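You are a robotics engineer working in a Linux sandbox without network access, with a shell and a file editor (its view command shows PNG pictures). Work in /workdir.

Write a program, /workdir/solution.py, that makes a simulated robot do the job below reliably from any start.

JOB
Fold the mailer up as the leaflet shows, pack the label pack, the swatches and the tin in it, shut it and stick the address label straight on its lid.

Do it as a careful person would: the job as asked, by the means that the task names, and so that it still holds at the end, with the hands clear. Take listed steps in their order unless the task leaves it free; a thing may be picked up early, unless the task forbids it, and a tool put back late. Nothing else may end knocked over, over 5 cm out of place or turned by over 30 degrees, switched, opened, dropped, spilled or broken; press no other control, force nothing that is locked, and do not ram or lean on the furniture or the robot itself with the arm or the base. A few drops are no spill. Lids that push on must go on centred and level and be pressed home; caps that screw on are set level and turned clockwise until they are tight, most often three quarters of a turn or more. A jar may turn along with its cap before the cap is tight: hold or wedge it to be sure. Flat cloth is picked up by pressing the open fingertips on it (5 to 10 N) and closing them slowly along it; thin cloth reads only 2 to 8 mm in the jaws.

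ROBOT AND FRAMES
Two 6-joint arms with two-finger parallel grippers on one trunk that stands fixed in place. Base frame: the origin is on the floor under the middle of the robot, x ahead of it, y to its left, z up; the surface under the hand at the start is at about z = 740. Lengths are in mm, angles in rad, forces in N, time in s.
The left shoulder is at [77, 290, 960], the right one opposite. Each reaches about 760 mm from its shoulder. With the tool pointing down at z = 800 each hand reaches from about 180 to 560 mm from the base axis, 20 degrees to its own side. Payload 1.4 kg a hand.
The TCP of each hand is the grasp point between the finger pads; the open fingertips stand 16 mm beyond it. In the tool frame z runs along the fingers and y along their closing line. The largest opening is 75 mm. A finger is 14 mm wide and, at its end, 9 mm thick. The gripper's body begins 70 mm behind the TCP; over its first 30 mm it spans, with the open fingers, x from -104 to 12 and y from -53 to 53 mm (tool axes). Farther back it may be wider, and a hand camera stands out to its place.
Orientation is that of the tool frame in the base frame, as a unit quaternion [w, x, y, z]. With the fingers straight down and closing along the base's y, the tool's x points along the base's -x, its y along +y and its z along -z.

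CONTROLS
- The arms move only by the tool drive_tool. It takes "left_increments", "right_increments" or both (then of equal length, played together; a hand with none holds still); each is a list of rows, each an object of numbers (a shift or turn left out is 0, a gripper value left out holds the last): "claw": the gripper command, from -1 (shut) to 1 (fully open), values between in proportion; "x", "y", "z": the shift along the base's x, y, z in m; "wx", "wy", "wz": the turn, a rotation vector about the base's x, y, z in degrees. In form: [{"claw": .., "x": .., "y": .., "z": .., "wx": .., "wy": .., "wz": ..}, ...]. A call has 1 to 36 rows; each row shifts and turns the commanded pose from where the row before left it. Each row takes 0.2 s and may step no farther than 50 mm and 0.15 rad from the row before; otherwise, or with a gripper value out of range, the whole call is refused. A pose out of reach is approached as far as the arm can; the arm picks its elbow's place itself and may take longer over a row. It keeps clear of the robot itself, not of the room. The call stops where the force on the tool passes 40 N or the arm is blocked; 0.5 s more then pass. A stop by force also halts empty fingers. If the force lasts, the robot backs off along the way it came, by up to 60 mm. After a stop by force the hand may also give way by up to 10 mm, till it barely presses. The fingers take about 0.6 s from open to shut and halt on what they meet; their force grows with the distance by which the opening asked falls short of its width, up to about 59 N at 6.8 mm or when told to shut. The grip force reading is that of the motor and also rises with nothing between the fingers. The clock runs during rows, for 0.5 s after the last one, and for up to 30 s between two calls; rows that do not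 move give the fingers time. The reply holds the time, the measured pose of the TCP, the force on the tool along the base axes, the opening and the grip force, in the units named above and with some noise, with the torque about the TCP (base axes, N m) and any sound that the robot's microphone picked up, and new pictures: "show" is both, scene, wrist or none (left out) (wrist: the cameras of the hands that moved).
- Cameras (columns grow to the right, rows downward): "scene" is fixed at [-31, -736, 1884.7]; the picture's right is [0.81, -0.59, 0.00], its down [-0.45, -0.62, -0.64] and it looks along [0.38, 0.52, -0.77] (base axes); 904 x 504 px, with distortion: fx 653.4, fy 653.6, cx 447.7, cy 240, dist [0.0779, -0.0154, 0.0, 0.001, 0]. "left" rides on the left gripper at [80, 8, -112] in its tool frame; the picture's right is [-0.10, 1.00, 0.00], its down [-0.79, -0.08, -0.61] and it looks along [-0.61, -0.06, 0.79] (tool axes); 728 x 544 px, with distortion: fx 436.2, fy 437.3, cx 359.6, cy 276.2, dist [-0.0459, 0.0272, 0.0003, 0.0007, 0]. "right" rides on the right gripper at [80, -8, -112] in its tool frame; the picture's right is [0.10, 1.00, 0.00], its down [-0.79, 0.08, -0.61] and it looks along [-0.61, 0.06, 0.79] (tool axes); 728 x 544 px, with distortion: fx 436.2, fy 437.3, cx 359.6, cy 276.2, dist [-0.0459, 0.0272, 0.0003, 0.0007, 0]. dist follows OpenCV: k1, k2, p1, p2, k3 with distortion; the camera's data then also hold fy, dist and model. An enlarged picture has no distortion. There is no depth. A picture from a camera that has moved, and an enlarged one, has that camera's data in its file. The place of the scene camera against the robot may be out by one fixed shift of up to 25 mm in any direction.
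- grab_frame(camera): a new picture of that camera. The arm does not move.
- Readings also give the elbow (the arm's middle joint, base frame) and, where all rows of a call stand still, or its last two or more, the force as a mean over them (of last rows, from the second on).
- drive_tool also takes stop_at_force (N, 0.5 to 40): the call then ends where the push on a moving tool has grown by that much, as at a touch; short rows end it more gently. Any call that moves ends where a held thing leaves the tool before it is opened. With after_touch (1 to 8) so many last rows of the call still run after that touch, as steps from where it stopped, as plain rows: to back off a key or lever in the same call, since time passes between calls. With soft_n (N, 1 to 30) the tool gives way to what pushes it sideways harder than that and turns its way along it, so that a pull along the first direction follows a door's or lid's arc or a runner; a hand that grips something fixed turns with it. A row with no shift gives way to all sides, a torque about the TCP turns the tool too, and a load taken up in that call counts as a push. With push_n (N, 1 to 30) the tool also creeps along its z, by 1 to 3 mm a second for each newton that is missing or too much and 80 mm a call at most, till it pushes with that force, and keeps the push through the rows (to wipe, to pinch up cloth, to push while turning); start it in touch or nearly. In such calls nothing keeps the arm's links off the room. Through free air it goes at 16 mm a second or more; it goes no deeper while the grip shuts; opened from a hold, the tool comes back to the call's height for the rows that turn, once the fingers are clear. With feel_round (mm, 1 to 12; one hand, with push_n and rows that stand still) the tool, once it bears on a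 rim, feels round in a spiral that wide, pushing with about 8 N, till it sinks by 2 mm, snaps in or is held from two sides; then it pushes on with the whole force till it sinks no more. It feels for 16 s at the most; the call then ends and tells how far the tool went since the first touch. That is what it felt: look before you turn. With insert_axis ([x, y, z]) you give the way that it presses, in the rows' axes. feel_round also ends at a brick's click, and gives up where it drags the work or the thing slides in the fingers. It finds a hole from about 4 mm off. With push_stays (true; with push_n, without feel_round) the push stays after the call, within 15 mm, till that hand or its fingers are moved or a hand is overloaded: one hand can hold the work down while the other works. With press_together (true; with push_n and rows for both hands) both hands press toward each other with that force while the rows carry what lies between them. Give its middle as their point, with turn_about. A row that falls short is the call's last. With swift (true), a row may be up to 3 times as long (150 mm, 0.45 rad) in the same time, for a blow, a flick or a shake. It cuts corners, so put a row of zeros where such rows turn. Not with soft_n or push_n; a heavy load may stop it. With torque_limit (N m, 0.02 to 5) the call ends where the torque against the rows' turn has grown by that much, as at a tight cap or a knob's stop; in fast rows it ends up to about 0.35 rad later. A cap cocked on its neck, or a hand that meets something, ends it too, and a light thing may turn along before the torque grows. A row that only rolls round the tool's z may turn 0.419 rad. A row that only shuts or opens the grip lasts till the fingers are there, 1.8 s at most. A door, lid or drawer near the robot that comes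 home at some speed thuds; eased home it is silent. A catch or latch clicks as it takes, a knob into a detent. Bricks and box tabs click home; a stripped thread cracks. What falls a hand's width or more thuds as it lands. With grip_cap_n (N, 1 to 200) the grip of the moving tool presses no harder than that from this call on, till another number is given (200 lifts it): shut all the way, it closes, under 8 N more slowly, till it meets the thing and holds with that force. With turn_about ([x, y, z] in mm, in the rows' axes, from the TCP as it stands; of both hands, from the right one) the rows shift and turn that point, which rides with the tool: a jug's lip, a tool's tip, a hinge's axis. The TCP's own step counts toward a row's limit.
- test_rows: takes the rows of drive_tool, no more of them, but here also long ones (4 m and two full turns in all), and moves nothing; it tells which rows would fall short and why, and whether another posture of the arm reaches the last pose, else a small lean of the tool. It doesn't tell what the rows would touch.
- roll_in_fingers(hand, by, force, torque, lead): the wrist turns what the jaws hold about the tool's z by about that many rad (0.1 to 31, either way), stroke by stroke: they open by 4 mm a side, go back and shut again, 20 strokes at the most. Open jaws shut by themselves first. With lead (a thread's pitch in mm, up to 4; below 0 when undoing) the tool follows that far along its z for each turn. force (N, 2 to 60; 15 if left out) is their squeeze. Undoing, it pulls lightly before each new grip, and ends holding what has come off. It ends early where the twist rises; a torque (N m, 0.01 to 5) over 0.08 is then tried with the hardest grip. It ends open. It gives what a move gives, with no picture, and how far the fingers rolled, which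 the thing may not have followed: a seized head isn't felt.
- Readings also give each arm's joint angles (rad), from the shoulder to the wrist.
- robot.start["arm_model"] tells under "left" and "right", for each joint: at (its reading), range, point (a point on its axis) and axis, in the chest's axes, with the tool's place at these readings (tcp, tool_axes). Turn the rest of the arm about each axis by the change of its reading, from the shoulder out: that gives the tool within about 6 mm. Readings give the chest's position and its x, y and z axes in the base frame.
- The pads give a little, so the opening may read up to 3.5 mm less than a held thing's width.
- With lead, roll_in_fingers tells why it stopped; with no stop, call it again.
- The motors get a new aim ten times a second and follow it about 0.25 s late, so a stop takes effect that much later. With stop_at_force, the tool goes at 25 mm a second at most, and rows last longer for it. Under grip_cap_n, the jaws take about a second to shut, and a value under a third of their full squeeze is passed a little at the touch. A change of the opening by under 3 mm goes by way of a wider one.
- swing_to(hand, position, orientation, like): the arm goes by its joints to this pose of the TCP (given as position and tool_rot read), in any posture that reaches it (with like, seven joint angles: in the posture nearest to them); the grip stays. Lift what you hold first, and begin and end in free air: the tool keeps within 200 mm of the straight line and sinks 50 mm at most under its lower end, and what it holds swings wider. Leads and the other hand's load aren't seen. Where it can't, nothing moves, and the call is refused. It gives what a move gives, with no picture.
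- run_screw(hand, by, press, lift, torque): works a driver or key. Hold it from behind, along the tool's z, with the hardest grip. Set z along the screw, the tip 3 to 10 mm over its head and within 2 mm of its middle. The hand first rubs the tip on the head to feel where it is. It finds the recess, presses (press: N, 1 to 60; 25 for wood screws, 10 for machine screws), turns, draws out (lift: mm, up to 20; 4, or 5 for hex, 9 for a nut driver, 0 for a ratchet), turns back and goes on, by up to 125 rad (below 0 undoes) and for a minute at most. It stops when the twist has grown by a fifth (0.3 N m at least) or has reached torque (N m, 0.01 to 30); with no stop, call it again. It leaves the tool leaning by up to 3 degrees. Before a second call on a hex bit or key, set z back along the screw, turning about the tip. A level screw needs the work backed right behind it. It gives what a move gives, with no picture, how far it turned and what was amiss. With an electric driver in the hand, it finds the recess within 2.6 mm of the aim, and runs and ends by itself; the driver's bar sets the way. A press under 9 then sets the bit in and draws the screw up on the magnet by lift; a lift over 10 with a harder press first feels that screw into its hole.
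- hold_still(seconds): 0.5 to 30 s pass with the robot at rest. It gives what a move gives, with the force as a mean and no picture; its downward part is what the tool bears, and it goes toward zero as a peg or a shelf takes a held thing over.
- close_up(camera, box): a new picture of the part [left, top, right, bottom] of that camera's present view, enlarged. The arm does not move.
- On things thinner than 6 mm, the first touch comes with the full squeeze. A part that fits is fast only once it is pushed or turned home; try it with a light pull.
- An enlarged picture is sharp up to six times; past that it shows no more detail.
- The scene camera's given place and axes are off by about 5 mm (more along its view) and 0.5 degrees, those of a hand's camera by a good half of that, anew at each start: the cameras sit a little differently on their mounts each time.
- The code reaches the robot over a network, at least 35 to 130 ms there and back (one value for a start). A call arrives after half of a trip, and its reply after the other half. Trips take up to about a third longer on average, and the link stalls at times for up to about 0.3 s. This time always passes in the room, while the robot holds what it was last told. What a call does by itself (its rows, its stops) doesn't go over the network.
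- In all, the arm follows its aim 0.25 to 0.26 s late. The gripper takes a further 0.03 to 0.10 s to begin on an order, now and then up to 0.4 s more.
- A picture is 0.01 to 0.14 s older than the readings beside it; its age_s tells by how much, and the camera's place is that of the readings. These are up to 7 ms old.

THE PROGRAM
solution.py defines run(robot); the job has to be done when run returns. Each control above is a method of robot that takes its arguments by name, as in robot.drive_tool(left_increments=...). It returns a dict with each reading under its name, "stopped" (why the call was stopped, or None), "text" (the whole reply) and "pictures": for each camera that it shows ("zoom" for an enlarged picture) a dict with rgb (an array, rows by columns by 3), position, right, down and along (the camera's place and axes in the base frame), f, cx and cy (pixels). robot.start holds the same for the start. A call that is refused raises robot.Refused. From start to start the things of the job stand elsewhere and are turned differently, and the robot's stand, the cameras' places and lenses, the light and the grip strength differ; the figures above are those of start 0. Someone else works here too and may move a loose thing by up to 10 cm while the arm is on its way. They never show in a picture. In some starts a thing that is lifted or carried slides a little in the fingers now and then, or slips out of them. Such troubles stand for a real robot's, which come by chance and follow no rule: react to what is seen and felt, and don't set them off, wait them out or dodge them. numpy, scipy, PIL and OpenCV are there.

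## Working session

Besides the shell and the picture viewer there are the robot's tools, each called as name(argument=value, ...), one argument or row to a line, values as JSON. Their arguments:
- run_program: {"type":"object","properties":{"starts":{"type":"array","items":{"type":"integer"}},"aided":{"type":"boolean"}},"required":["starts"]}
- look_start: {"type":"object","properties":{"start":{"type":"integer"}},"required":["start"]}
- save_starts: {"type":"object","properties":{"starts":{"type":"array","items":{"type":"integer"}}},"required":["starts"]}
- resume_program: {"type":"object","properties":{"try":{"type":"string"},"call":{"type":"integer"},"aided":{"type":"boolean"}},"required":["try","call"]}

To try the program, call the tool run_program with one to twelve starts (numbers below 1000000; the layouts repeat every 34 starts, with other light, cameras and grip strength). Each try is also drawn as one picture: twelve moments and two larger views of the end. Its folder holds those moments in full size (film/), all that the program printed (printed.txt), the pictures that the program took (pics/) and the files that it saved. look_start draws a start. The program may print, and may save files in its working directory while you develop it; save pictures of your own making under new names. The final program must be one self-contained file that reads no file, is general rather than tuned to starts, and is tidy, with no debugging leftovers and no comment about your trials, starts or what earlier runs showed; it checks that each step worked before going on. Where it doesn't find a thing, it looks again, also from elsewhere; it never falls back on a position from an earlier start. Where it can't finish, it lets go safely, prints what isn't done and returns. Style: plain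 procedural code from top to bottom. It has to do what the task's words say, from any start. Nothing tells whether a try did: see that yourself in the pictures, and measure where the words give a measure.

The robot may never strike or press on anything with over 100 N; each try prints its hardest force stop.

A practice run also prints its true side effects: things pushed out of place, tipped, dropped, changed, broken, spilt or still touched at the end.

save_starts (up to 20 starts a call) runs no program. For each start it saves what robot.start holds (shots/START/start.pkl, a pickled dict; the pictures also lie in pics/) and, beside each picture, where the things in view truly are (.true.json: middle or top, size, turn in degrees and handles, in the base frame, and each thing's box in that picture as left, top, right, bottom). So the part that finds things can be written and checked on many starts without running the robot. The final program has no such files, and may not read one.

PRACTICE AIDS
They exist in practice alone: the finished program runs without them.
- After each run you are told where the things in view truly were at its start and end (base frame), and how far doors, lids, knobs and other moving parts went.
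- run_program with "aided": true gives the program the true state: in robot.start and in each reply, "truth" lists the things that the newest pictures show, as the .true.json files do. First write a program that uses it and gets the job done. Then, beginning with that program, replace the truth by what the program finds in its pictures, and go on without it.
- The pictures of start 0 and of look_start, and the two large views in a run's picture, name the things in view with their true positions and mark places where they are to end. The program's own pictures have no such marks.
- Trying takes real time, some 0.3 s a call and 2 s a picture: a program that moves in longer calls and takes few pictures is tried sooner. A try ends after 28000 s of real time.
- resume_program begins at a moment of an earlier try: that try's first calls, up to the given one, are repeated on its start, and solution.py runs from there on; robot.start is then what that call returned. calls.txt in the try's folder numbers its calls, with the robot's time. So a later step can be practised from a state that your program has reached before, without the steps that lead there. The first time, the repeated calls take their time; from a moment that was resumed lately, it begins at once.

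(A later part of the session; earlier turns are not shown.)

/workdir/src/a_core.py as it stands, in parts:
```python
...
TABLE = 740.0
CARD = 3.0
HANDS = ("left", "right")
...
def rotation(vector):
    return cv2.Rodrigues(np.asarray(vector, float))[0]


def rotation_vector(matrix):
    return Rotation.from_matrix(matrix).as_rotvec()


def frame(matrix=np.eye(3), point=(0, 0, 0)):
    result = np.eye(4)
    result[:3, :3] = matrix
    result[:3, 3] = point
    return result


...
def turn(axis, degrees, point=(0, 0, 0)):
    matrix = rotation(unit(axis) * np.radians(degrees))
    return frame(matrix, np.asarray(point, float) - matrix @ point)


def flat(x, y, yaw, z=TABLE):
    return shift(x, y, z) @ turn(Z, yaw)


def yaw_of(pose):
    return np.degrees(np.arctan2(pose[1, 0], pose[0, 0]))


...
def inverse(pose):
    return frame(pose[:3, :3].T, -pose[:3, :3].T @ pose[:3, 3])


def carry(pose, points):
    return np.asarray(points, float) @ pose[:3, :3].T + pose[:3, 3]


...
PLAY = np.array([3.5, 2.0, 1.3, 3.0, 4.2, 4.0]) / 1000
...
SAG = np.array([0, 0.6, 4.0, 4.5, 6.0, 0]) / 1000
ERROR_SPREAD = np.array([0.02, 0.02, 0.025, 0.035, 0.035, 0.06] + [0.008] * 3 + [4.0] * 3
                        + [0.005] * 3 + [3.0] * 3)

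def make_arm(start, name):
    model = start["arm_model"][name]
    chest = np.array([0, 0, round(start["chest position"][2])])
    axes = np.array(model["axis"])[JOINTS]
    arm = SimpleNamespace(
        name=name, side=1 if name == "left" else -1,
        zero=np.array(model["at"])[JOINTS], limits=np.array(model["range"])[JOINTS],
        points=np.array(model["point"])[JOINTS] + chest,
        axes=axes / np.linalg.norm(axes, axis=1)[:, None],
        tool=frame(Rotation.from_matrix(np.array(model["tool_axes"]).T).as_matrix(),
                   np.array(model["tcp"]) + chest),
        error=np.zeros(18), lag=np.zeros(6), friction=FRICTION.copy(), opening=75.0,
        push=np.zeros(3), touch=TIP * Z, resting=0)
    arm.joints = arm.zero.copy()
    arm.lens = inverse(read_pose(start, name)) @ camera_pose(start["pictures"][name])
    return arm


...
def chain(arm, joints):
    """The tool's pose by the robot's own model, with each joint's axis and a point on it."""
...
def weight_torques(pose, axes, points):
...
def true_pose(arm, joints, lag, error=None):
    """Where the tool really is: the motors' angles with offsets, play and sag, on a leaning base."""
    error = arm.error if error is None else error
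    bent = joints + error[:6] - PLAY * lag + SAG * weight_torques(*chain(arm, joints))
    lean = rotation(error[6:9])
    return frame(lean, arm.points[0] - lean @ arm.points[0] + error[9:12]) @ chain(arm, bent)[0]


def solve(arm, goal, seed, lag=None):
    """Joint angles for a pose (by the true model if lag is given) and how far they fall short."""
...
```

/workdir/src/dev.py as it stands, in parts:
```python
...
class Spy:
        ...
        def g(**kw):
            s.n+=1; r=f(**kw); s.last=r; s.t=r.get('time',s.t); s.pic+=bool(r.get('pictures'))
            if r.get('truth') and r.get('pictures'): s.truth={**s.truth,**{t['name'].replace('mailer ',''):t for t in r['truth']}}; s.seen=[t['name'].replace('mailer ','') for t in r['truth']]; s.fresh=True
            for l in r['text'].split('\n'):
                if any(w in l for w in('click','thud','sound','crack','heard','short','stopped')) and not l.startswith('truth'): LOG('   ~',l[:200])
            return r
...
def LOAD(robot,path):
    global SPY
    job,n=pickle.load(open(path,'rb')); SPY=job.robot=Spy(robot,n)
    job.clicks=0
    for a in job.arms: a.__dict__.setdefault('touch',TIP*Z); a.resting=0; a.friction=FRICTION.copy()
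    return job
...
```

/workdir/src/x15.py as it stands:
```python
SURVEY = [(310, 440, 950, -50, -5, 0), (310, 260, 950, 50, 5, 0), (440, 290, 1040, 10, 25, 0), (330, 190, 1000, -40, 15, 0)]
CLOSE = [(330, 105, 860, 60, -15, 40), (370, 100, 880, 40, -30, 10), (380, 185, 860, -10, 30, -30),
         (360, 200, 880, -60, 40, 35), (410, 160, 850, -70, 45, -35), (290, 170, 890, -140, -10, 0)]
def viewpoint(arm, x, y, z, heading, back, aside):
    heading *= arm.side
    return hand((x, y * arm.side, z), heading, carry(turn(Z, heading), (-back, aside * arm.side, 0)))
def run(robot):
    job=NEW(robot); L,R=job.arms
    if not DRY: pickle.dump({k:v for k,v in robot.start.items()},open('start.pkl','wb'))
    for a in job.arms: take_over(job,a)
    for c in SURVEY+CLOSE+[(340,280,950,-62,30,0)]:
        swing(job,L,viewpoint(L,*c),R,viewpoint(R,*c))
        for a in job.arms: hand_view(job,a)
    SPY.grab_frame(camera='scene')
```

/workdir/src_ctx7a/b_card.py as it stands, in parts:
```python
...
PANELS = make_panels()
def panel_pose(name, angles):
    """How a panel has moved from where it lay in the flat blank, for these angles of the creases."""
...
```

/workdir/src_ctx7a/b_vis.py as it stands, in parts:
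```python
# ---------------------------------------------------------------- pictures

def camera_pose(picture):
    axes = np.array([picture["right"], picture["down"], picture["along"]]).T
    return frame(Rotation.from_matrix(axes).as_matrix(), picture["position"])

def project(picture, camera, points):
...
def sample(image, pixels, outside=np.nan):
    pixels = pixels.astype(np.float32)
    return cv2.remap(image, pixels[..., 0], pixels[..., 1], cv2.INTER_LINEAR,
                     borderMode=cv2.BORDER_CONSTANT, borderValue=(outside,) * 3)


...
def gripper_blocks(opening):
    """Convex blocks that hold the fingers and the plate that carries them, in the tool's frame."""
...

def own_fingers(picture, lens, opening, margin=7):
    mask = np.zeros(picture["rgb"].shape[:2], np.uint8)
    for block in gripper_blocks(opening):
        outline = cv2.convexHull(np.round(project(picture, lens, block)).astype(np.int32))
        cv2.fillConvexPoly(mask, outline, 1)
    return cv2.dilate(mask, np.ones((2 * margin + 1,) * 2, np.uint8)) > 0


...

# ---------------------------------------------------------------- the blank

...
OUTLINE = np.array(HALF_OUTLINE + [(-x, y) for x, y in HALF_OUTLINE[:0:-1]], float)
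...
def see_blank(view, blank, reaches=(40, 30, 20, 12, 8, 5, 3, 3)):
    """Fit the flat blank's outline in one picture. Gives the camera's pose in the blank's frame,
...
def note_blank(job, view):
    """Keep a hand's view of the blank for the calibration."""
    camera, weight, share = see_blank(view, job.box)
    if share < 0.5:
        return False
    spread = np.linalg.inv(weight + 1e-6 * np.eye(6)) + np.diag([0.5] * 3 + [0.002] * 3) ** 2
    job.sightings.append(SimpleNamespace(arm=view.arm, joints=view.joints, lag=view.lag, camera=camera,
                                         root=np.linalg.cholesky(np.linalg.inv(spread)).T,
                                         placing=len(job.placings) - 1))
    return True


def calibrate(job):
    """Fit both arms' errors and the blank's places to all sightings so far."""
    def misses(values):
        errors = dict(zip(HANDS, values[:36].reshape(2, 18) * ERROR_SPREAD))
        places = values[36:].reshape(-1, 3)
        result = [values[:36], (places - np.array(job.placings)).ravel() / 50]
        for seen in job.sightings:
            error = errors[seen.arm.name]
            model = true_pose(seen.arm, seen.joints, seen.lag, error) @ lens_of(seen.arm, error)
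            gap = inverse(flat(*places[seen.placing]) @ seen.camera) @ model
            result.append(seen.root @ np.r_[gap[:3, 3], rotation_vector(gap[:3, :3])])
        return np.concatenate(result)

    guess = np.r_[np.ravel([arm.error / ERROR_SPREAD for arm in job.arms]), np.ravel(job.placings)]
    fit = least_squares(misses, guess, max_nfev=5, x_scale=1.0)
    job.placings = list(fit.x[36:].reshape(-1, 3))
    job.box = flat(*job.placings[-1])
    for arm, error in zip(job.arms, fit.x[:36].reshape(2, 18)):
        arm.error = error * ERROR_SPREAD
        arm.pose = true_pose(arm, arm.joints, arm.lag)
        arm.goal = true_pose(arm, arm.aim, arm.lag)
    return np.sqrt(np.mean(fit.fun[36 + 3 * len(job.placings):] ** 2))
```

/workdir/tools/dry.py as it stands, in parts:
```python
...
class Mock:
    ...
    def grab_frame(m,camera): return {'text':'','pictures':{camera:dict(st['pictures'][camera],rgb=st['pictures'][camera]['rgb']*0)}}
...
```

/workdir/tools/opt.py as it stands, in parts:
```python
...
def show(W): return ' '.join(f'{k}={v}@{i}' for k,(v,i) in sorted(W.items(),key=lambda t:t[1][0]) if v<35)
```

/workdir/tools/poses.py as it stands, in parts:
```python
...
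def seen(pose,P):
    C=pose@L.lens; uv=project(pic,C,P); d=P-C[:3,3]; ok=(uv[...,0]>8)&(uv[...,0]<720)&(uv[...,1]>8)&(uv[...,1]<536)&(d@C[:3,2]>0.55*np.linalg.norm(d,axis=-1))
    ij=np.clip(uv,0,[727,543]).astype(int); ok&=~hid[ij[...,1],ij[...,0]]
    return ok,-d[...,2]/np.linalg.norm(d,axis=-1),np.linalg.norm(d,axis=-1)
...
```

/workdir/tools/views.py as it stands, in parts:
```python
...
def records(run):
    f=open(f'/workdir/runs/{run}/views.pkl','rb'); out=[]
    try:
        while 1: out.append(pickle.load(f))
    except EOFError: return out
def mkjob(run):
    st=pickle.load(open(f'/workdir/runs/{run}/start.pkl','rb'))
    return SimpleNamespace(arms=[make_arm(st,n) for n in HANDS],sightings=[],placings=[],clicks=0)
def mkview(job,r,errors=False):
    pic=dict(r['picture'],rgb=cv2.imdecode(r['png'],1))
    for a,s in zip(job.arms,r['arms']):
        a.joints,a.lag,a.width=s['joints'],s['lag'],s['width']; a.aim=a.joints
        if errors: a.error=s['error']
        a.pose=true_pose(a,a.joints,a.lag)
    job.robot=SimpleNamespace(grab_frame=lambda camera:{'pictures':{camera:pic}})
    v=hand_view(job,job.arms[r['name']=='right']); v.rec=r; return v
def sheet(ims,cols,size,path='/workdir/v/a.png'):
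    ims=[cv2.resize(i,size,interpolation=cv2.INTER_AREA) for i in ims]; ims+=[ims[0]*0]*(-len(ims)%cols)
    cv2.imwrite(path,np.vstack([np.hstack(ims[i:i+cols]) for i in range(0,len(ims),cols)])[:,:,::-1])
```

View /workdir/v/a.png

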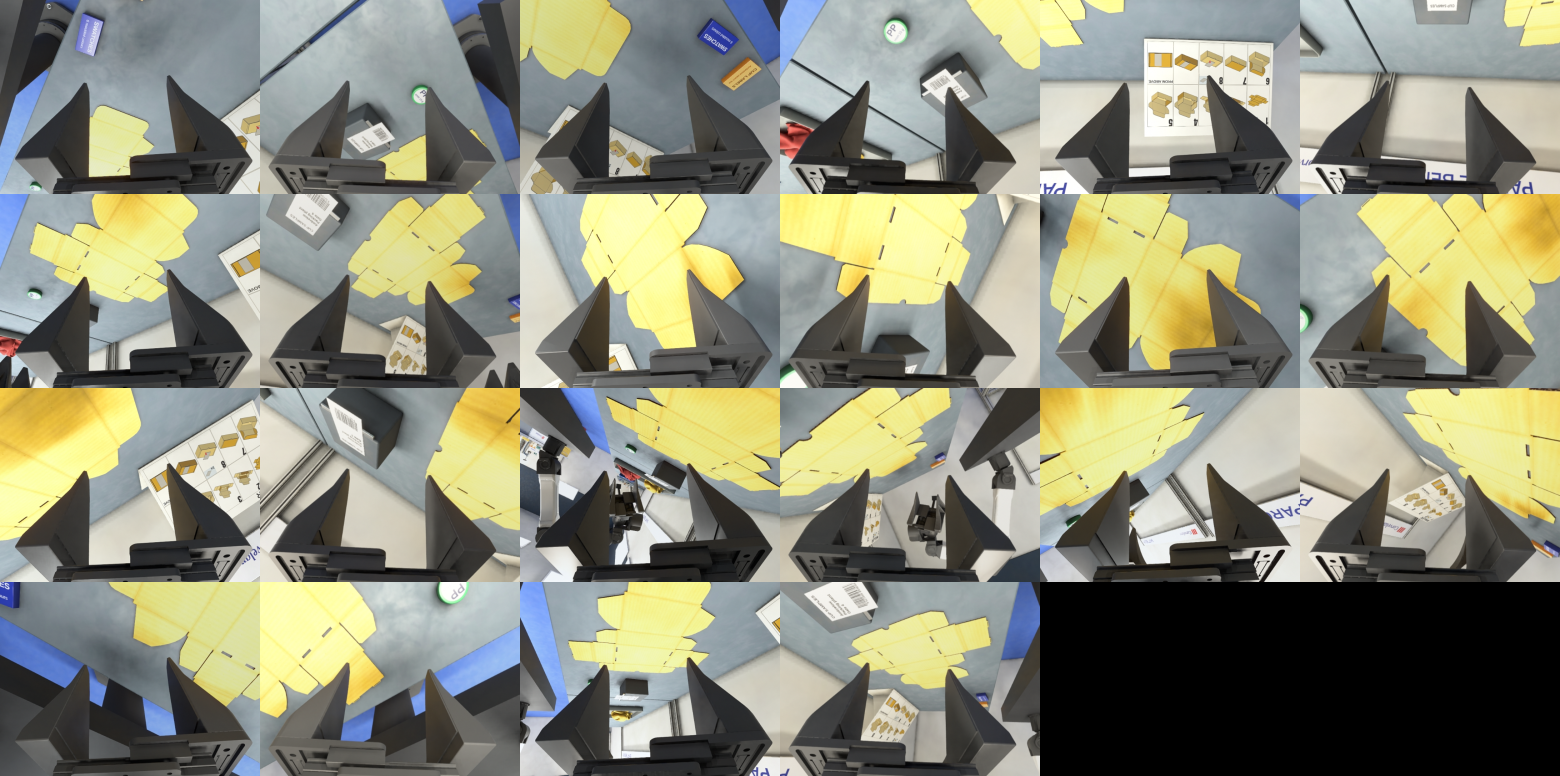

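```bash
cd /workdir && python3 - <<'EOF'
exec(open('/workdir/tools/views.py').read())
import json
out={k:[] for k in('label pack','swatches','tin','address label')}
for s in range(34):
    for c in('left','right'):
        im=cv2.imread(f'shots/{s}/pics/000_{c}.png')[:,:,::-1]
        for t in json.load(open(f'shots/{s}/pics/000_{c}.true.json'))['things']:
            if t['name'] in out:
                l,tp,r,b=t['box']; cx,cy=(l+r)//2,(tp+b)//2; h=int(max(r-l,b-tp)*.7)
                if cx-h>=0 and cy-h>=0 and cx+h<728 and cy+h<400: out[t['name']].append(im[cy-h:cy+h,cx-h:cx+h])
sheet([i for k in out for i in (out[k]+[out[k][0]*0]*12)[:12]],12,(120,120))
print({k:len(v) for k,v in out.items()})
EOF
```

```text
Traceback (most recent call last):
  File "<stdin>", line 9, in <module>
KeyError: 'box'
```

View /workdir/v/a.png

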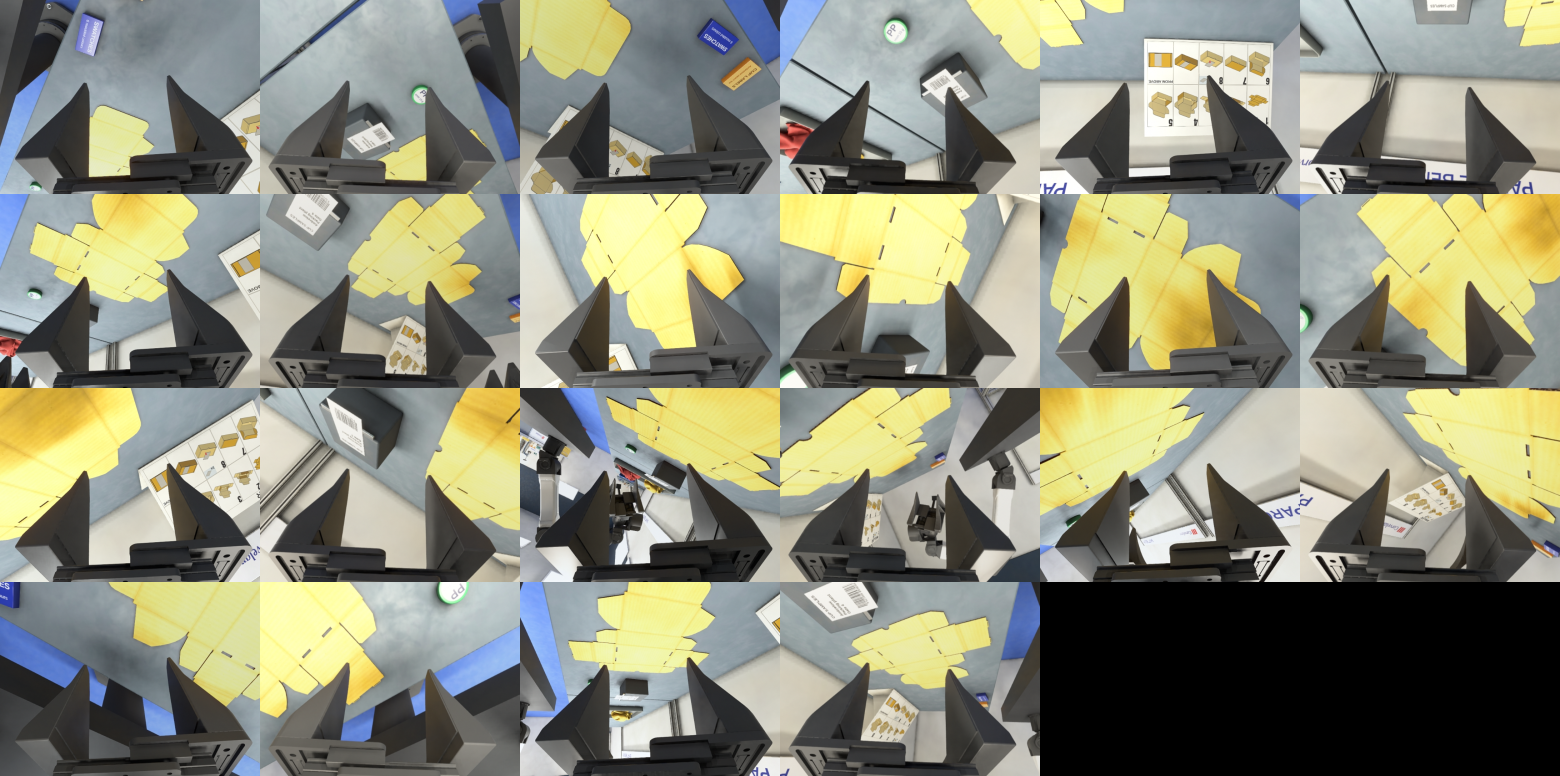

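```bash
cd /workdir && cat > /tmp/c.py <<'EOF'
exec(open('/workdir/tools/views.py').read())
import json
out={k:[] for k in('label pack','swatches','tin','address label')}
for s in range(34):
    for c in('left','right'):
        im=cv2.imread(f'shots/{s}/pics/000_{c}.png')[:,:,::-1]
        for t in json.load(open(f'shots/{s}/pics/000_{c}.true.json'))['things']:
            if t['name'] in out and 'box' in t:
                l,tp,r,b=t['box']; cx,cy=(l+r)//2,(tp+b)//2; h=int(max(r-l,b-tp)*.7)
                if cx-h>=0 and cy-h>=0 and cx+h<728 and cy+h<420: out[t['name']].append(im[cy-h:cy+h,cx-h:cx+h])
sheet([i for k in out for i in (out[k]+[out[k][0]*0]*12)[:12]],12,(120,120))
print({k:len(v) for k,v in out.items()})
EOF
python3 /tmp/c.py
```

```text
{'label pack': 26, 'swatches': 21, 'tin': 21, 'address label': 8}
```

View /workdir/v/a.png

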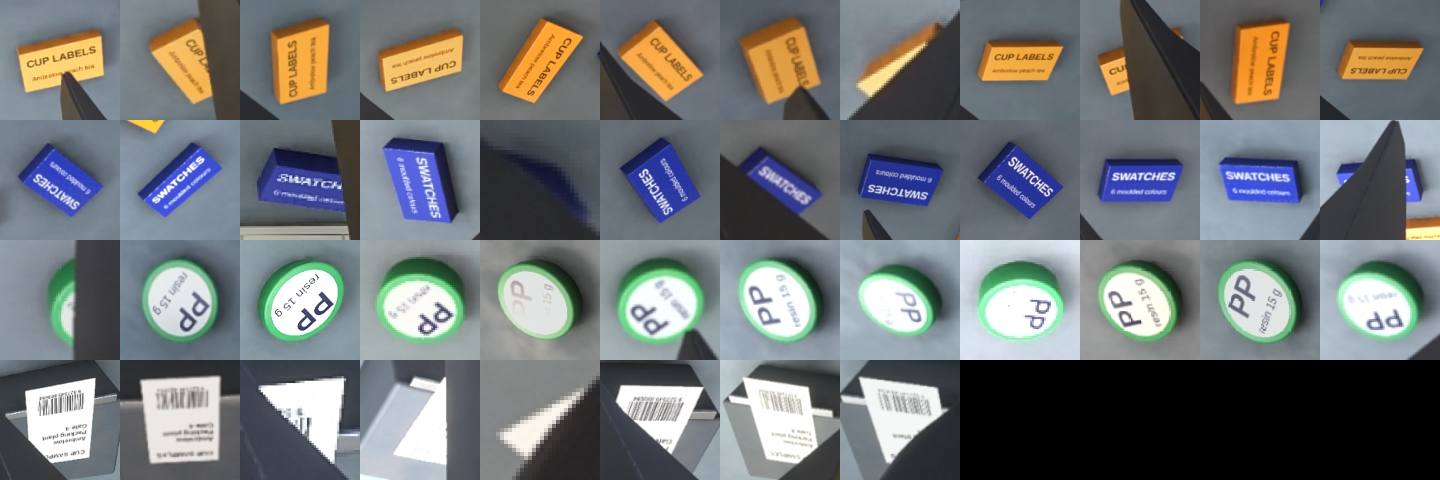

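```bash
cd /workdir && cp -r src src_ctx8a && python3 - <<'EOF'
s=open('src/b_vis.py').read()
a=s.index('def own_fingers'); b=s.index('# ---------------------------------------------------------------- the blank')
s=s[:a]+'''def paint_hull(mask, pixels):
    cv2.fillConvexPoly(mask, cv2.convexHull(np.round(pixels).astype(np.int32)), 1)


def grown(mask, margin):
    return cv2.dilate(mask.astype(np.uint8), np.ones((2 * margin + 1,) * 2, np.uint8)) > 0


def arms_in_picture(job, picture, camera):
    """The part of a hand's picture that the grippers and the arms may cover."""
    mask = np.zeros(picture["rgb"].shape[:2], np.uint8)
    for arm in job.arms:
        joints = chain(arm, arm.joints)[2]
        wrist, lens, roll = carry(arm.pose, [(-44, 0, -167), (82, 0, -120), (-44, 0, -110)])
        links = [(joints[1], joints[2], 55), (joints[2], joints[3], 55), (joints[3], wrist, 55),
                 (wrist, wrist, 90), (wrist, roll, 38), (roll, lens, 24)]
        for first, second, radius in links if np.linalg.norm(lens - camera[:3, 3]) > 30 else []:
            for place in np.linspace(first, second, 9):
                ball = place + radius * 1.15 * np.vstack([np.eye(3), -np.eye(3), CUBE * 1.15])
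                if carry(inverse(camera), ball)[:, 2].min() > 5:
                    paint_hull(mask, project(picture, camera, ball))
        for block in gripper_blocks(arm.width):
            if carry(inverse(camera) @ arm.pose, block)[:, 2].max() > 5:
                paint_hull(mask, project(picture, camera, carry(arm.pose, block)))
    return grown(mask, 7)


def lens_of(arm, error=None):
    error = arm.error if error is None else error
    return frame(rotation(error[12:15]), error[15:18]) @ arm.lens


def camera_of(view):
    return true_pose(view.arm, view.joints, view.lag) @ lens_of(view.arm)


def hand_view(job, arm):
    picture = job.robot.grab_frame(camera=arm.name)["pictures"][arm.name]
    view = SimpleNamespace(picture=picture, arm=arm, joints=arm.joints.copy(), lag=arm.lag.copy(),
                           tints=tints(picture["rgb"]))
    view.camera = camera_of(view)
    view.hidden = arms_in_picture(job, picture, view.camera)
    return view


def tints(rgb):
    """How much each pixel is of a colour, whatever the exposure."""
    red, green, blue = cv2.GaussianBlur(rgb.astype(np.float32), (0, 0), 0.7).transpose(2, 0, 1)
    return {"warm": (np.minimum(red, 1.15 * green) - blue) / (red + 25), "orange": (red - green) / (red + 25),
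            "blue": (blue - green) / (blue + 25), "green": (green - np.maximum(red, blue)) / (green + 25),
            "white": np.minimum(np.minimum(red, green), blue) / 255}


def floor_plan(step):
    """Points of the table's plane in front of the robot; rows run along x and columns along y."""
    x, y = np.meshgrid(np.arange(0, 900, step), np.arange(-700, 700, step), indexing="ij")
    return np.stack([x, y, np.full(x.shape, TABLE)], -1)


def plan_cell(points, step):
    return np.round((np.asarray(points)[..., 1::-1] + (700, 0)) / step).astype(np.int32)


def from_above(view, image, step):
    """An image of a view laid on the table's plane, with NaN where the view doesn't show the plane."""
    rays = floor_plan(step) - view.camera[:3, 3]
    image = np.where(view.hidden, np.nan, image).astype(np.float32)
    result = sample(image, project(view.picture, view.camera, floor_plan(step)))
    length = np.linalg.norm(rays, axis=-1)
    result[(rays @ view.camera[:3, 2] < 0.6 * length) | (rays[..., 2] > -0.3 * length)] = np.nan
    return result


'''+s[b:]
s=s.replace('''# ---------------------------------------------------------------- pictures
''','''# ---------------------------------------------------------------- pictures

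CUBE = np.array([(x, y, z) for x in (-0.5, 0.5) for y in (-0.5, 0.5) for z in (-0.5, 0.5)])

''')
s=s.replace('''    return True


def calibrate''','''    return True


def search_blank(views, step=6):
    """Where the blank's shape best covers the card that these views show."""
    plans = np.array([from_above(view, np.sign(view.tints["warm"] - 0.22), step) for view in views])
    plan = np.nansum(plans, 0) / np.maximum(np.isfinite(plans).sum(0), 1)
    plan = np.pad(plan.astype(np.float32), 50)
    found = []
    for yaw in range(0, 360, 3):
        shape = np.zeros((101, 101), np.float32)
        corners = carry(turn(Z, yaw), np.c_[OUTLINE, np.zeros(len(OUTLINE))])[:, 1::-1] / step + 50
        cv2.fillPoly(shape, [np.round(corners * 16).astype(np.int32)], 1, shift=4)
        _, cover, _, (column, row) = cv2.minMaxLoc(cv2.matchTemplate(plan, shape, cv2.TM_CCORR))
        found.append((cover, *floor_plan(step)[row, column, :2], yaw))
    return flat(*max(found)[1:])


def learn_arms(job, views):
    """Find the blank in these views and fit the arms' errors to them."""
    job.sightings, job.placings = [], []
    for arm in job.arms:
        fits = [(view, search_blank([view])) for view in views
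                if view.arm is arm and (view.tints["warm"] > 0.22).mean() > 0.08 and view.camera[2, 3] > 1000]
        fits = [(see_blank(view, blank), view, blank) for view, blank in fits]
        if not fits:
            return False
        _, view, job.box = max(fits, key=lambda fit: fit[0][2] * np.sqrt(fit[0][1][0, 0]))
        job.placings = job.placings or [np.array([*job.box[:2, 3], yaw_of(job.box)])]
        if not note_blank(job, view):
            return False
    for _ in range(3):
        misfit = calibrate(job)
        job.sightings = []
        for view in views:
            view.camera = camera_of(view)
            note_blank(job, view)
    misfit = calibrate(job)
    for view in views:
        view.camera = camera_of(view)
    return misfit < 2.5 and all(sum(seen.arm is arm for seen in job.sightings) >= 5 for arm in job.arms)


def calibrate''')
open('src/b_vis.py','w').write(s)
EOF
cat > src/b_wthings.py <<'EOF'
# ---------------------------------------------------------------- the loose things

LABEL_SIZE = (60.0, 105.0, 0.0)
LABEL_HEIGHT = 815.0
RING = np.array([(np.cos(angle), np.sin(angle)) for angle in np.radians(np.arange(0, 360, 10))])
THINGS = {
    "label pack": SimpleNamespace(
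        corners=(CUBE + Z / 2) * (80, 45, 16), width=45, height=TABLE,
        levels=[("warm", 0.25), ("orange", 0.12), ("orange", 0.2), ("orange", 0.27)]),
    "swatches": SimpleNamespace(
        corners=(CUBE + Z / 2) * (75, 42, 17), width=42, height=TABLE, levels=[("blue", 0.2), ("blue", 0.32)]),
    "tin": SimpleNamespace(
        corners=np.array([(*spoke * 24.5, z) for spoke in RING for z in (0, 17)]), width=49, height=TABLE,
        levels=[("green", 0.05), ("green", 0.12)]),
    "address label": SimpleNamespace(
        corners=CUBE * LABEL_SIZE, width=0, height=LABEL_HEIGHT,
        levels=[("white", level) for level in (0.45, 0.55, 0.65, 0.75, 0.85, 0.93)])}


def point_on_plane(view, pixel, height):
    picture, camera = view.picture, view.camera
    ray = camera[:3, :3] @ [(pixel[0] - picture["cx"]) / picture["f"], (pixel[1] - picture["cy"]) / picture["f"], 1]
    return camera[:3, 3] + ray * (height - camera[2, 3]) / min(ray[2], -0.05)


def patches(view, levels, hidden):
    """The rims of the patches of a colour, and which of their points lie in plain view."""
    cut_off = grown(np.pad(hidden[1:-1, 1:-1], 1, constant_values=True), 3)
    for tint, level in levels:
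        mask = ((view.tints[tint] > level) & ~hidden).astype(np.uint8)
        if tint == "white":
            mask = cv2.morphologyEx(mask, cv2.MORPH_CLOSE, np.ones((5, 5), np.uint8))
            mask = cv2.morphologyEx(mask, cv2.MORPH_OPEN, cv2.getStructuringElement(cv2.MORPH_ELLIPSE, (9, 9)))
        for rim in cv2.findContours(mask, cv2.RETR_EXTERNAL, cv2.CHAIN_APPROX_NONE)[0]:
            if len(rim) > 70:
                yield rim[:, 0], ~cut_off[rim[:, 0, 1], rim[:, 0, 0]]


def fit_thing(view, corners, height, rim, plain):
    """Fit a convex thing that lies level to a patch. Gives its pose and a measure of doubt in mm."""
    middle = point_on_plane(view, rim.mean(0), height + corners[:, 2].mean())
    scale = np.linalg.norm(middle - view.camera[:3, 3]) / view.picture["f"]
    usable = plain[np.argmax(rim @ RING.T, 0)]
    extents = (rim @ RING.T).max(0) + 0.5

    def outline(values):
        return project(view.picture, view.camera, carry(flat(*values, height), corners))

    def misses(values):
        return ((outline(values) @ RING.T).max(0) - extents)[usable] * scale

    areas = [cv2.contourArea(cv2.convexHull(points.astype(np.float32))) for points in (rim, outline([*middle[:2], 0]))]
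    if usable.mean() < 0.6 or not 0.55 < areas[0] / areas[1] < 1.5:
        return None, np.inf
    guess = min(([*middle[:2], yaw] for yaw in range(0, 180, 15)), key=lambda values: np.abs(misses(values)).sum())
    fit = least_squares(misses, guess, loss="soft_l1", max_nfev=15)
    return flat(*fit.x, height), np.sqrt(np.mean(fit.fun ** 2)) + 4 * (1 - usable.mean()) + scale


def mailer_in_picture(job, view):
    mask = np.zeros(view.hidden.shape, np.uint8)
    for name, panel in PANELS.items():
        corners = np.array([(x, y, z) for x, y in panel.outline for z in (0, CARD)])
        paint_hull(mask, project(view.picture, view.camera, carry(job.box @ panel_pose(name, job.angles), corners)))
    return grown(mask, 3)


def find_thing(job, views, name, near=(450, 0), within=650, height=None):
    """The pose of a loose thing, or None. With a height it is looked for on the mailer, else beside it."""
    thing, found = THINGS[name], [(4.5, None)]
    for view in views:
        hidden = view.hidden | mailer_in_picture(job, view) if height is None else view.hidden
        for rim, plain in patches(view, thing.levels, hidden):
            place = point_on_plane(view, rim.mean(0), height or thing.height)
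            if np.linalg.norm(place[:2] - np.asarray(near)[:2]) < within and place[0] < 790:
                pose, doubt = fit_thing(view, thing.corners, height or thing.height, rim, plain)
                found.append((doubt, pose))
    job.doubt = min(found, key=lambda fit: fit[0])[0]
    return min(found, key=lambda fit: fit[0])[1]


# ---------------------------------------------------------------- the room on the table

STEP = 4


def map_table(job, views):
    """Which cells of the floor plan show the table's colour or the card, and where its front edge is."""
    blank = np.zeros(floor_plan(STEP).shape[:2], np.uint8)
    cv2.fillPoly(blank, [plan_cell(carry(job.box, np.c_[OUTLINE, np.zeros(len(OUTLINE))]), STEP)], 1)
    around = grown(blank, 12) & ~grown(blank, 3)
    votes, floor = np.zeros((2, *blank.shape)), np.zeros((2, *blank.shape))
    for arm in job.arms:
        own = [view for view in views if view.arm is arm]
        colours = np.array([[from_above(view, view.tints[tint], STEP) for tint in ("orange", "blue")] for view in own])
        usual = np.nanmedian(colours[:, :, around], axis=(0, 2))
        change = colours - usual[:, None, None]
        votes += [(np.linalg.norm(change, axis=1) < 0.07).sum(0), np.isfinite(change[:, 0]).sum(0)]
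        floor += [(change[:, 1] > 0.15).sum(0), np.isfinite(change[:, 0]).sum(0)]
    table = cv2.medianBlur(((votes[0] > 0.3 * votes[1]) | grown(blank, 2)).astype(np.uint8), 5)
    middle = slice(*plan_cell([(0, -300), (0, 300)], STEP)[:, 0])
    rows = floor[0, :, middle].sum(1) - votes[0, :, middle].sum(1)
    return table, max(150, STEP * int(np.argmax(np.cumsum(rows[:450 // STEP])) + 1))
EOF
cat > tools/surv.py <<'EOF'
exec(open('/workdir/tools/views.py').read())
ims=[]
for run in sys.argv[1:]:
    t0=time.time(); job=mkjob(run); job.angles={}; Rr=records(run)[:22]; V=[mkview(job,r) for r in Rr]; t1=time.time()
    ok=learn_arms(job,V); T=Rr[-1]['truth']; m=T['mailer']; D=job.box@inverse(flat(*m['centre'][:2],m['yaw']))
    o=f"{run} {ok} n={len(job.sightings)} fit={calibrate(job):.2f} off={job.box[:2,3]-m['centre'][:2]},{yaw_of(D):.1f} t={t1-t0:.0f},{time.time()-t1:.0f}"
    t1=time.time()
    for n in THINGS:
        p=find_thing(job,V,n)
        if p is None: o+=f' {n[:3]}:NONE'
        elif n in T: q=inverse(D)@p; o+=f" {n[:3]}:{q[:2,3]-T[n]['centre'][:2]},{((yaw_of(q)-T[n]['yaw']+90)%180-90)*(n!='tin'):.0f},d{job.doubt:.1f}"
    table,edge=map_table(job,V); print(o,'edge',edge,f't={time.time()-t1:.0f}')
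    P=np.array([[from_above(v,v.picture['rgb'][...,c],STEP) for c in range(3)] for v in V[:8]+V[-2:]]); im=np.nan_to_num(np.nanmedian(P,0)).transpose(1,2,0).astype(np.uint8).copy()
    cv2.drawContours(im,cv2.findContours(table,cv2.RETR_LIST,cv2.CHAIN_APPROX_NONE)[0],-1,(255,0,0),1); im[edge//STEP,::3]=(0,255,0)
    im=im[::-1,::-1].copy(); cv2.putText(im,run[9:],(3,15),0,.5,(255,255,255),2); ims.append(im)
sheet(ims,min(len(ims),3),(525,337))
EOF
python3 -W ignore tools/surv.py 079_start30
```

```text
079_start30 True n=21 fit=2.09 off=[-5.3  1.1],0.0 t=2,20 lab:[-2.2 -1.7],0,d2.2 swa:[-2.3 -1. ],-0,d1.6 tin:[ 1.6 -3.9],0,d1.4 add:[2.9 2.2],2,d2.3 edge 196 t=2
```

View /workdir/v/a.png

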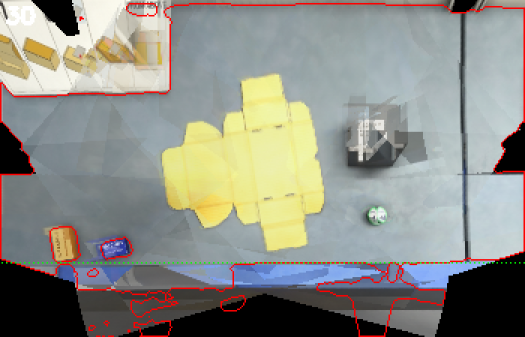

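```bash
cd /workdir && cat > /tmp/c.py <<'EOF'
exec(open('/workdir/tools/views.py').read())
run=sys.argv[1]
job=mkjob(run); job.angles={}; Rr=records(run)[:22]; V=[mkview(job,r) for r in Rr]
learn_arms(job,V)
for k,v in enumerate(V):
    c,w,sh=see_blank(v,job.box); g=inverse(job.box@c)@v.camera
    sd=np.sqrt(np.diag(np.linalg.inv(w+1e-6*np.eye(6))))
    print(k,v.arm.name[0],f'{sh:.2f}',g[:3,3],rotation_vector(g[:3,:3])*1000,sd[:3].max().round(1))
for a in job.arms: print(a.error/ERROR_SPREAD)
EOF
python3 /tmp/c.py 079_start30
```

```text
0 l 0.98 [-4.2 -6.4  1.6] [-15.6   8.1  -4.8] 42.0
1 r 0.00 [ 0. -0.  0.] [ 0.  0. -0.] 1000.0
2 l 0.98 [ 3.8 -3.9  2.4] [-7.6 -9.6  3.6] 3.6
3 r 1.00 [-4.6 -0.3 -0.4] [ -0.8   9.  -17.4] 42.0
4 l 0.78 [ 5.1 -0.6  9.2] [ 13.5  -9.1 -18.8] 3.4
5 r 0.77 [ 1.7 -4.2 -1.1] [-6.1 -9.5 15.9] 9.1
6 l 0.76 [-0.2 -0.1  0. ] [-2.1  4.  -1.9] 0.7
7 r 0.75 [ 0.3  0.3 -0.7] [ 0.4 -9.2  4.2] 0.8
8 l 0.75 [ 1.4 -0.6  0.5] [-1.7 -2.4  5.7] 0.4
9 r 0.76 [-1.6 -0.3  0.8] [ -0.7  -0.5 -11.1] 0.5
10 l 0.80 [-0.8 -0.2  0.6] [-2.3 -3.8 -1.7] 0.6
11 r 0.76 [ 0.8 -1.   0.9] [-11.1  10.2   6.3] 0.7
12 l 0.69 [-0.7  0.9 -0.3] [ 5.1  0.8 -1.7] 3.0
13 r 0.62 [-0.7  0.7 -0.6] [10.5  3.   9.4] 1.6
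14 l 0.73 [-1.4  0.9 -0.2] [ 0.7  1.6 -3.8] 0.6
15 r 0.65 [2.4 0.6 0.6] [ 1.5 -3.7  2.6] 0.5
16 l 0.63 [0.5 0.8 0.3] [ 1.6 -1.9  0.8] 0.6
17 r 0.61 [-0.8  0.6 -0.1] [ 4.4 16.1  5.6] 0.4
18 l 0.65 [-0.1 -2.5  0. ] [-8.2  6.1 -2.3] 2.9
19 r 0.76 [ 1.3 -1.5  0.7] [ -0.6 -21.4   0.4] 2.4
20 l 0.75 [ 1.4 -1.1 -0.9] [-0.1 -6.6  2.5] 0.5
21 r 0.71 [-2.  -1.6 -1. ] [-3.   6.1 -3.6] 0.7
[-0.3  0.3 -0.6  0.8 -0.3 -0.3 -0.7 -2.1  0.1  0.4 -0.4 -0.5 -0.8  0.5  0.  -0.8  0.3  0.8]
[ 1.   1.  -0.5 -0.2  1.5 -0.4  1.  -4.6  0.4 -0.4  0.4  0.1 -0.6  0.  -0.   0.9  0.1  1.7]
```

```bash
cd /workdir && cat > /tmp/c2.py <<'EOF'
exec(open('/workdir/tools/views.py').read())
run=sys.argv[1]
job=mkjob(run); job.angles={}; Rr=records(run)[:22]; V=[mkview(job,r) for r in Rr]
learn_arms(job,V)
for s in job.sightings: s.tq=weight_torques(*chain(s.arm,s.joints))
def fit(sp,ss,se=0,sb=1):
    SP=np.r_[ERROR_SPREAD*np.r_[[1]*6,[sb]*3,[1]*9],[sp]*6,[ss]*6,[se]*12]; N=len(SP)
    def misses(v):
        E=dict(zip(HANDS,v[:2*N].reshape(2,N)*SP)); o=[v[:2*N]]
        for s in job.sightings:
            e=E[s.arm.name]; q=s.joints-e[18:24]*s.lag+e[24:30]*s.tq+e[30:36]*np.sin(s.joints)+e[36:42]*np.cos(s.joints)
            g=inverse(flat(*v[2*N:])@s.camera)@true_pose(s.arm,q,s.lag,e[:18])@lens_of(s.arm,e)
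            o.append(s.root@np.r_[g[:3,3],rotation_vector(g[:3,:3])])
        return np.concatenate(o)
    f=least_squares(misses,np.r_[np.zeros(2*N),job.placings[0]],max_nfev=5)
    print((sp,ss,se,sb),'rms %.2f prior %.1f'%(np.sqrt(np.mean(f.fun[2*N:]**2)),np.sum(f.fun[:2*N]**2)),f.x[2*N:])
    for e in f.x[:2*N].reshape(2,N)*SP: print('   off',e[:6]*1e3,'base',e[6:9]*1e3,'play',e[18:24]*1e3+PLAY*1e3,'sag',e[24:30]*1e3+SAG*1e3,e[30:]*1e3 if se else '')
fit(.003,0);fit(0,.004);fit(0,0,0,4);fit(.003,.004,0,2);fit(0,0,.01)
EOF
python3 /tmp/c2.py 079_start30
```

```text
(0.003, 0, 0, 1) rms 1.02 prior 48.8 [459.3 -32.4   8.9]
   off [ -3.8  -0.8 -13.6  29.3 -13.6 -17.6] base [  0.4 -12.9   0.6] play [ 3.2  1.2  1.4  1.   2.5 -1.4] sag [0.  0.6 4.  4.5 6.  0. ] 
   off [ 15.1   1.2  -3.1  -9.2  44.6 -26.7] base [ -4.5 -25.7   2.4] play [ 4.6 -0.8  3.5 -3.8  0.3 -7.3] sag [0.  0.6 4.  4.5 6.  0. ] 
(0, 0.004, 0, 1) rms 1.99 prior 39.3 [459.9 -32.1   8.9]
   off [ -3.6   4.3 -15.3  29.   -9.8 -19.1] base [ -5.1 -15.7   0.6] play [3.5 2.  1.3 3.  4.2 4. ] sag [-0.   0.7  4.   4.9  3.6 -0.6] 
   off [ 18.1   5.4 -24.1  -4.4  53.3 -25.4] base [  6.3 -34.4   2.9] play [3.5 2.  1.3 3.  4.2 4. ] sag [ 0.   1.7  7.5 -1.   1.8  0.2] 
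(0, 0, 0, 4) rms 2.08 prior 15.9 [460.8 -29.5   9.2]
   off [ -2.6   8.3 -15.1  28.8  -9.8 -18.9] base [ -6.2 -18.9   6.7] play [3.5 2.  1.3 3.  4.2 4. ] sag [0.  0.6 4.  4.5 6.  0. ] 
   off [  7.7  28.1 -14.1  -6.5  53.2 -24.2] base [ 10.  -43.8  19.7] play [3.5 2.  1.3 3.  4.2 4. ] sag [0.  0.6 4.  4.5 6.  0. ] 
(0.003, 0.004, 0, 2) rms 0.96 prior 40.0 [459.4 -31.5   9. ]
   off [ -3.6  -3.8  -8.   29.2 -13.3 -17.8] base [ -0.4 -14.    2.3] play [ 3.1  2.   1.7  0.8  2.7 -1.3] sag [-0.   1.   3.   5.4  5.4 -0.1] 
   off [ 12.5   3.3 -12.   -4.6  45.2 -24.7] base [ -5.  -28.2   8. ] play [ 4.9 -0.1  3.1 -1.7 -0.  -7.8] sag [-0.   0.8  5.2 -1.   4.7 -0.2] 
(0, 0, 0.01, 1) rms 1.74 prior 46.7 [458.7 -32.1   8.9]
   off [  2.4   1.7 -10.9  26.6  -4.8 -15.3] base [ -4.7 -14.9  -0.4] play [3.5 2.  1.3 3.  4.2 4. ] sag [0.  0.6 4.  4.5 6.  0. ] [ 3.1  0.3  1.2  0.4 -4.6  2.4 -7.5 -2.6  1.3  3.1 -4.  -4.8]
   off [ 19.6   8.2  12.1 -30.8  63.8 -19.3] base [  7.9 -33.4   3.1] play [3.5 2.  1.3 3.  4.2 4. ] sag [0.  0.6 4.  4.5 6.  0. ] [10.4  5.3 -9.  16.6 -8.   5.7 -2.7 -3.2  5.  17.  -6.9 -7.7]
```

```bash
cd /workdir && sed -i 's/e\[30:36\]\*np.sin(s.joints)+e\[36:42\]\*np.cos(s.joints)/e[30:36]*np.tanh(s.tq\/T0)/; s/\[se\]\*12/[se]*6/; s/^fit(.003,0);.*//' /tmp/c2.py && cat >> /tmp/c2.py <<'EOF'
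for s in job.sightings:
    if s.arm.name=='right': print(s.lag, np.round(s.tq*100))
T0=0.02; fit(0,0,.006); fit(.005,0,.006); fit(.006,0,0)
EOF
python3 /tmp/c2.py 079_start30 | cut -c1-220
```

```text
[ 1. -1.  1. -1. -1.  1.] [  0. 527. 560.  41.   6.  -0.]
[-1.  1. -1. -1.  1. -1.] [  0. 756. 592.  97.  -3.  -0.]
[ 1. -1.  1.  1. -1. -1.] [  0. 566. 579.  68.   2.   0.]
[-1. -1.  1. -1. -1.  1.] [  0. 444. 498. 129.  27.  -8.]
[-1.  1. -1.  1. -1. -1.] [  0. 989. 491.  -1.  38.  -2.]
[ 1. -1.  1. -1.  1. -1.] [  0. 733. 521.  67. -34.   5.]
[-1.  1. -1.  1. -1. -1.] [  0. 851. 455. -21.  39.  -6.]
[ 1. -1.  1. -1.  1.  1.] [  0. 504. 474. 162.   1.   6.]
[ 1. -1. -1.  1.  1. -1.] [  0. 495. 535.  43. -22.   1.]
[-1. -1. -1.  1. -1.  1.] [  0. 478. 586.  68.  19.   0.]
(0, 0, 0.006, 1) rms 2.07 prior 35.8 [461.  -30.7   9. ]
   off [ -4.8   3.6 -14.8  28.9  -9.1 -18.2] base [ -4.9 -14.9   0.8] play [3.5 2.  1.3 3.  4.2 4. ] sag [0.  0.6 4.  4.5 6.  0. ] [ 0.   0.3 -0.9  1.1 -1.7 -0.9]
   off [ 20.9  15.  -15.4  -4.9  54.7 -24.9] base [  7.3 -33.8   3.3] play [3.5 2.  1.3 3.  4.2 4. ] sag [0.  0.6 4.  4.5 6.  0. ] [ 0.   2.7  0.5 -0.6 -3.  -1.5]
(0.005, 0, 0.006, 1) rms 1.01 prior 31.9 [459.4 -32.3   8.9]
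   off [ -4.   -1.  -12.7  28.9 -13.6 -17.6] base [  0.6 -12.4   0.6] play [ 3.3  1.1  1.5  0.7  3.3 -1.6] sag [0.  0.6 4.  4.5 6.  0. ] [ 0.  -0.3 -0.9  0.5 -1.2 -0.4]
   off [ 15.4   0.6  -3.9  -9.1  44.8 -26.7] base [ -4.4 -25.1   2.5] play [ 5.  -0.6  3.4 -4.2  0.1 -7.9] sag [0.  0.6 4.  4.5 6.  0. ] [-0.   0.3  0.1  0.1 -0.1 -1.5]
(0.006, 0, 0, 1) rms 1.02 prior 29.1 [459.2 -32.5   8.9]
   off [ -3.8  -1.1 -13.6  29.4 -13.8 -17.5] base [  0.7 -12.7   0.6] play [ 3.2  1.1  1.3  0.8  2.4 -1.7] sag [0.  0.6 4.  4.5 6.  0. ] 
   off [ 14.9   0.4  -2.8  -9.2  44.1 -26.9] base [ -5.2 -25.1   2.4] play [ 4.7 -1.   3.3 -4.3  0.1 -8. ] sag [0.  0.6 4.  4.5 6.  0. ] 
```

```bash
cd /workdir && python3 - <<'EOF'
s=open('src/a_core.py').read()
s=s.replace("+ [0.005] * 3 + [3.0] * 3)","+ [0.005] * 3 + [3.0] * 3 + [0.0025] * 3 + [0.005] * 3)")
s=s.replace("[0.008] * 3 + [4.0]","[0.008, 0.016, 0.008] + [4.0]")
s=s.replace("error=np.zeros(18)","error=np.zeros(len(ERROR_SPREAD))")
s=s.replace("- PLAY * lag +","- (PLAY + error[18:]) * lag +")
open('src/a_core.py','w').write(s)
s=open('src/b_vis.py').read()
a=s.index('def calibrate')
s=s[:a]+'''def calibrate(job):
    """Fit both arms' errors and the blank's places to all sightings so far. Gives the misfit."""
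    count = 2 * len(ERROR_SPREAD)

    def miss_of(seen, values):
        error = values[:count].reshape(2, -1)[HANDS.index(seen.arm.name)] * ERROR_SPREAD
        model = true_pose(seen.arm, seen.joints, seen.lag, error) @ lens_of(seen.arm, error)
        gap = inverse(flat(*values[count:].reshape(-1, 3)[seen.placing]) @ seen.camera) @ model
        return seen.root @ np.r_[gap[:3, 3], rotation_vector(gap[:3, :3])]

    values = np.r_[np.ravel([arm.error / ERROR_SPREAD for arm in job.arms]), np.ravel(job.placings)]
    for _ in range(3):
        weight = np.diag(np.r_[np.ones(count), np.full(len(values) - count, 1e-4)])
        pull, misses = np.r_[-values[:count], np.zeros(len(values) - count)], []
        for seen in job.sightings:
            own = np.r_[HANDS.index(seen.arm.name) * count // 2 + np.arange(count // 2),
                        count + 3 * seen.placing + np.arange(3)]
            miss = miss_of(seen, values)
            slope = np.stack([miss_of(seen, values + nudge) - miss for nudge in np.eye(len(values))[own] / 100], 1) * 100
            misses.append(np.sqrt(np.mean(miss ** 2)))
            trust = min(1, 3 / misses[-1])
            weight[np.ix_(own, own)] += trust * slope.T @ slope
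            pull[own] -= trust * slope.T @ miss
        values = values + np.linalg.solve(weight, pull)
    job.placings = list(values[count:].reshape(-1, 3))
    job.box = flat(*job.placings[-1])
    for arm, error in zip(job.arms, values[:count].reshape(2, -1)):
        arm.error = error * ERROR_SPREAD
        arm.pose = true_pose(arm, arm.joints, arm.lag)
        arm.goal = true_pose(arm, arm.aim, arm.lag)
    return np.median(misses)
'''
open('src/b_vis.py','w').write(s)
s=open('src/dev.py').read()
s=s.replace("a.resting=0;","a.resting=0; a.error=np.r_[a.error,np.zeros(len(ERROR_SPREAD)-len(a.error))];")
open('src/dev.py','w').write(s)
s=open('tools/surv.py').read()
s=s.replace("    t1=time.time()\n    for n","    print('   play',[(a.error[18:]+PLAY)*1e3 for a in job.arms],[a.error[6:9]*1e3 for a in job.arms])\n    t1=time.time()\n    for n")
open('tools/surv.py','w').write(s)
EOF
python3 -W ignore tools/surv.py 079_start30; ./mk x15.py;python3 tools/dry.py 4 2>&1 | grep -E '!!|EXC|time|rror'
```

```text
   play [array([ 3.2,  1.1,  1.3,  0.9,  2.5, -1.6]), array([ 4.6, -0.9,  3.2, -4.1,  0.5, -7.8])] [array([  0.2, -14.3,   0.6]), array([ -3.8, -29.1,   2.4])]
079_start30 True n=21 fit=0.94 off=[-6.7 -0.4],-0.1 t=1,15 lab:[-2.7 -3.4],1,d2.2 swa:[-1.9 -2.8],0,d1.6 tin:[ 6.2 -1.3],-0,d1.4 add:[4.6 1.5],-5,d2.4 edge 192 t=2
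time 38
```

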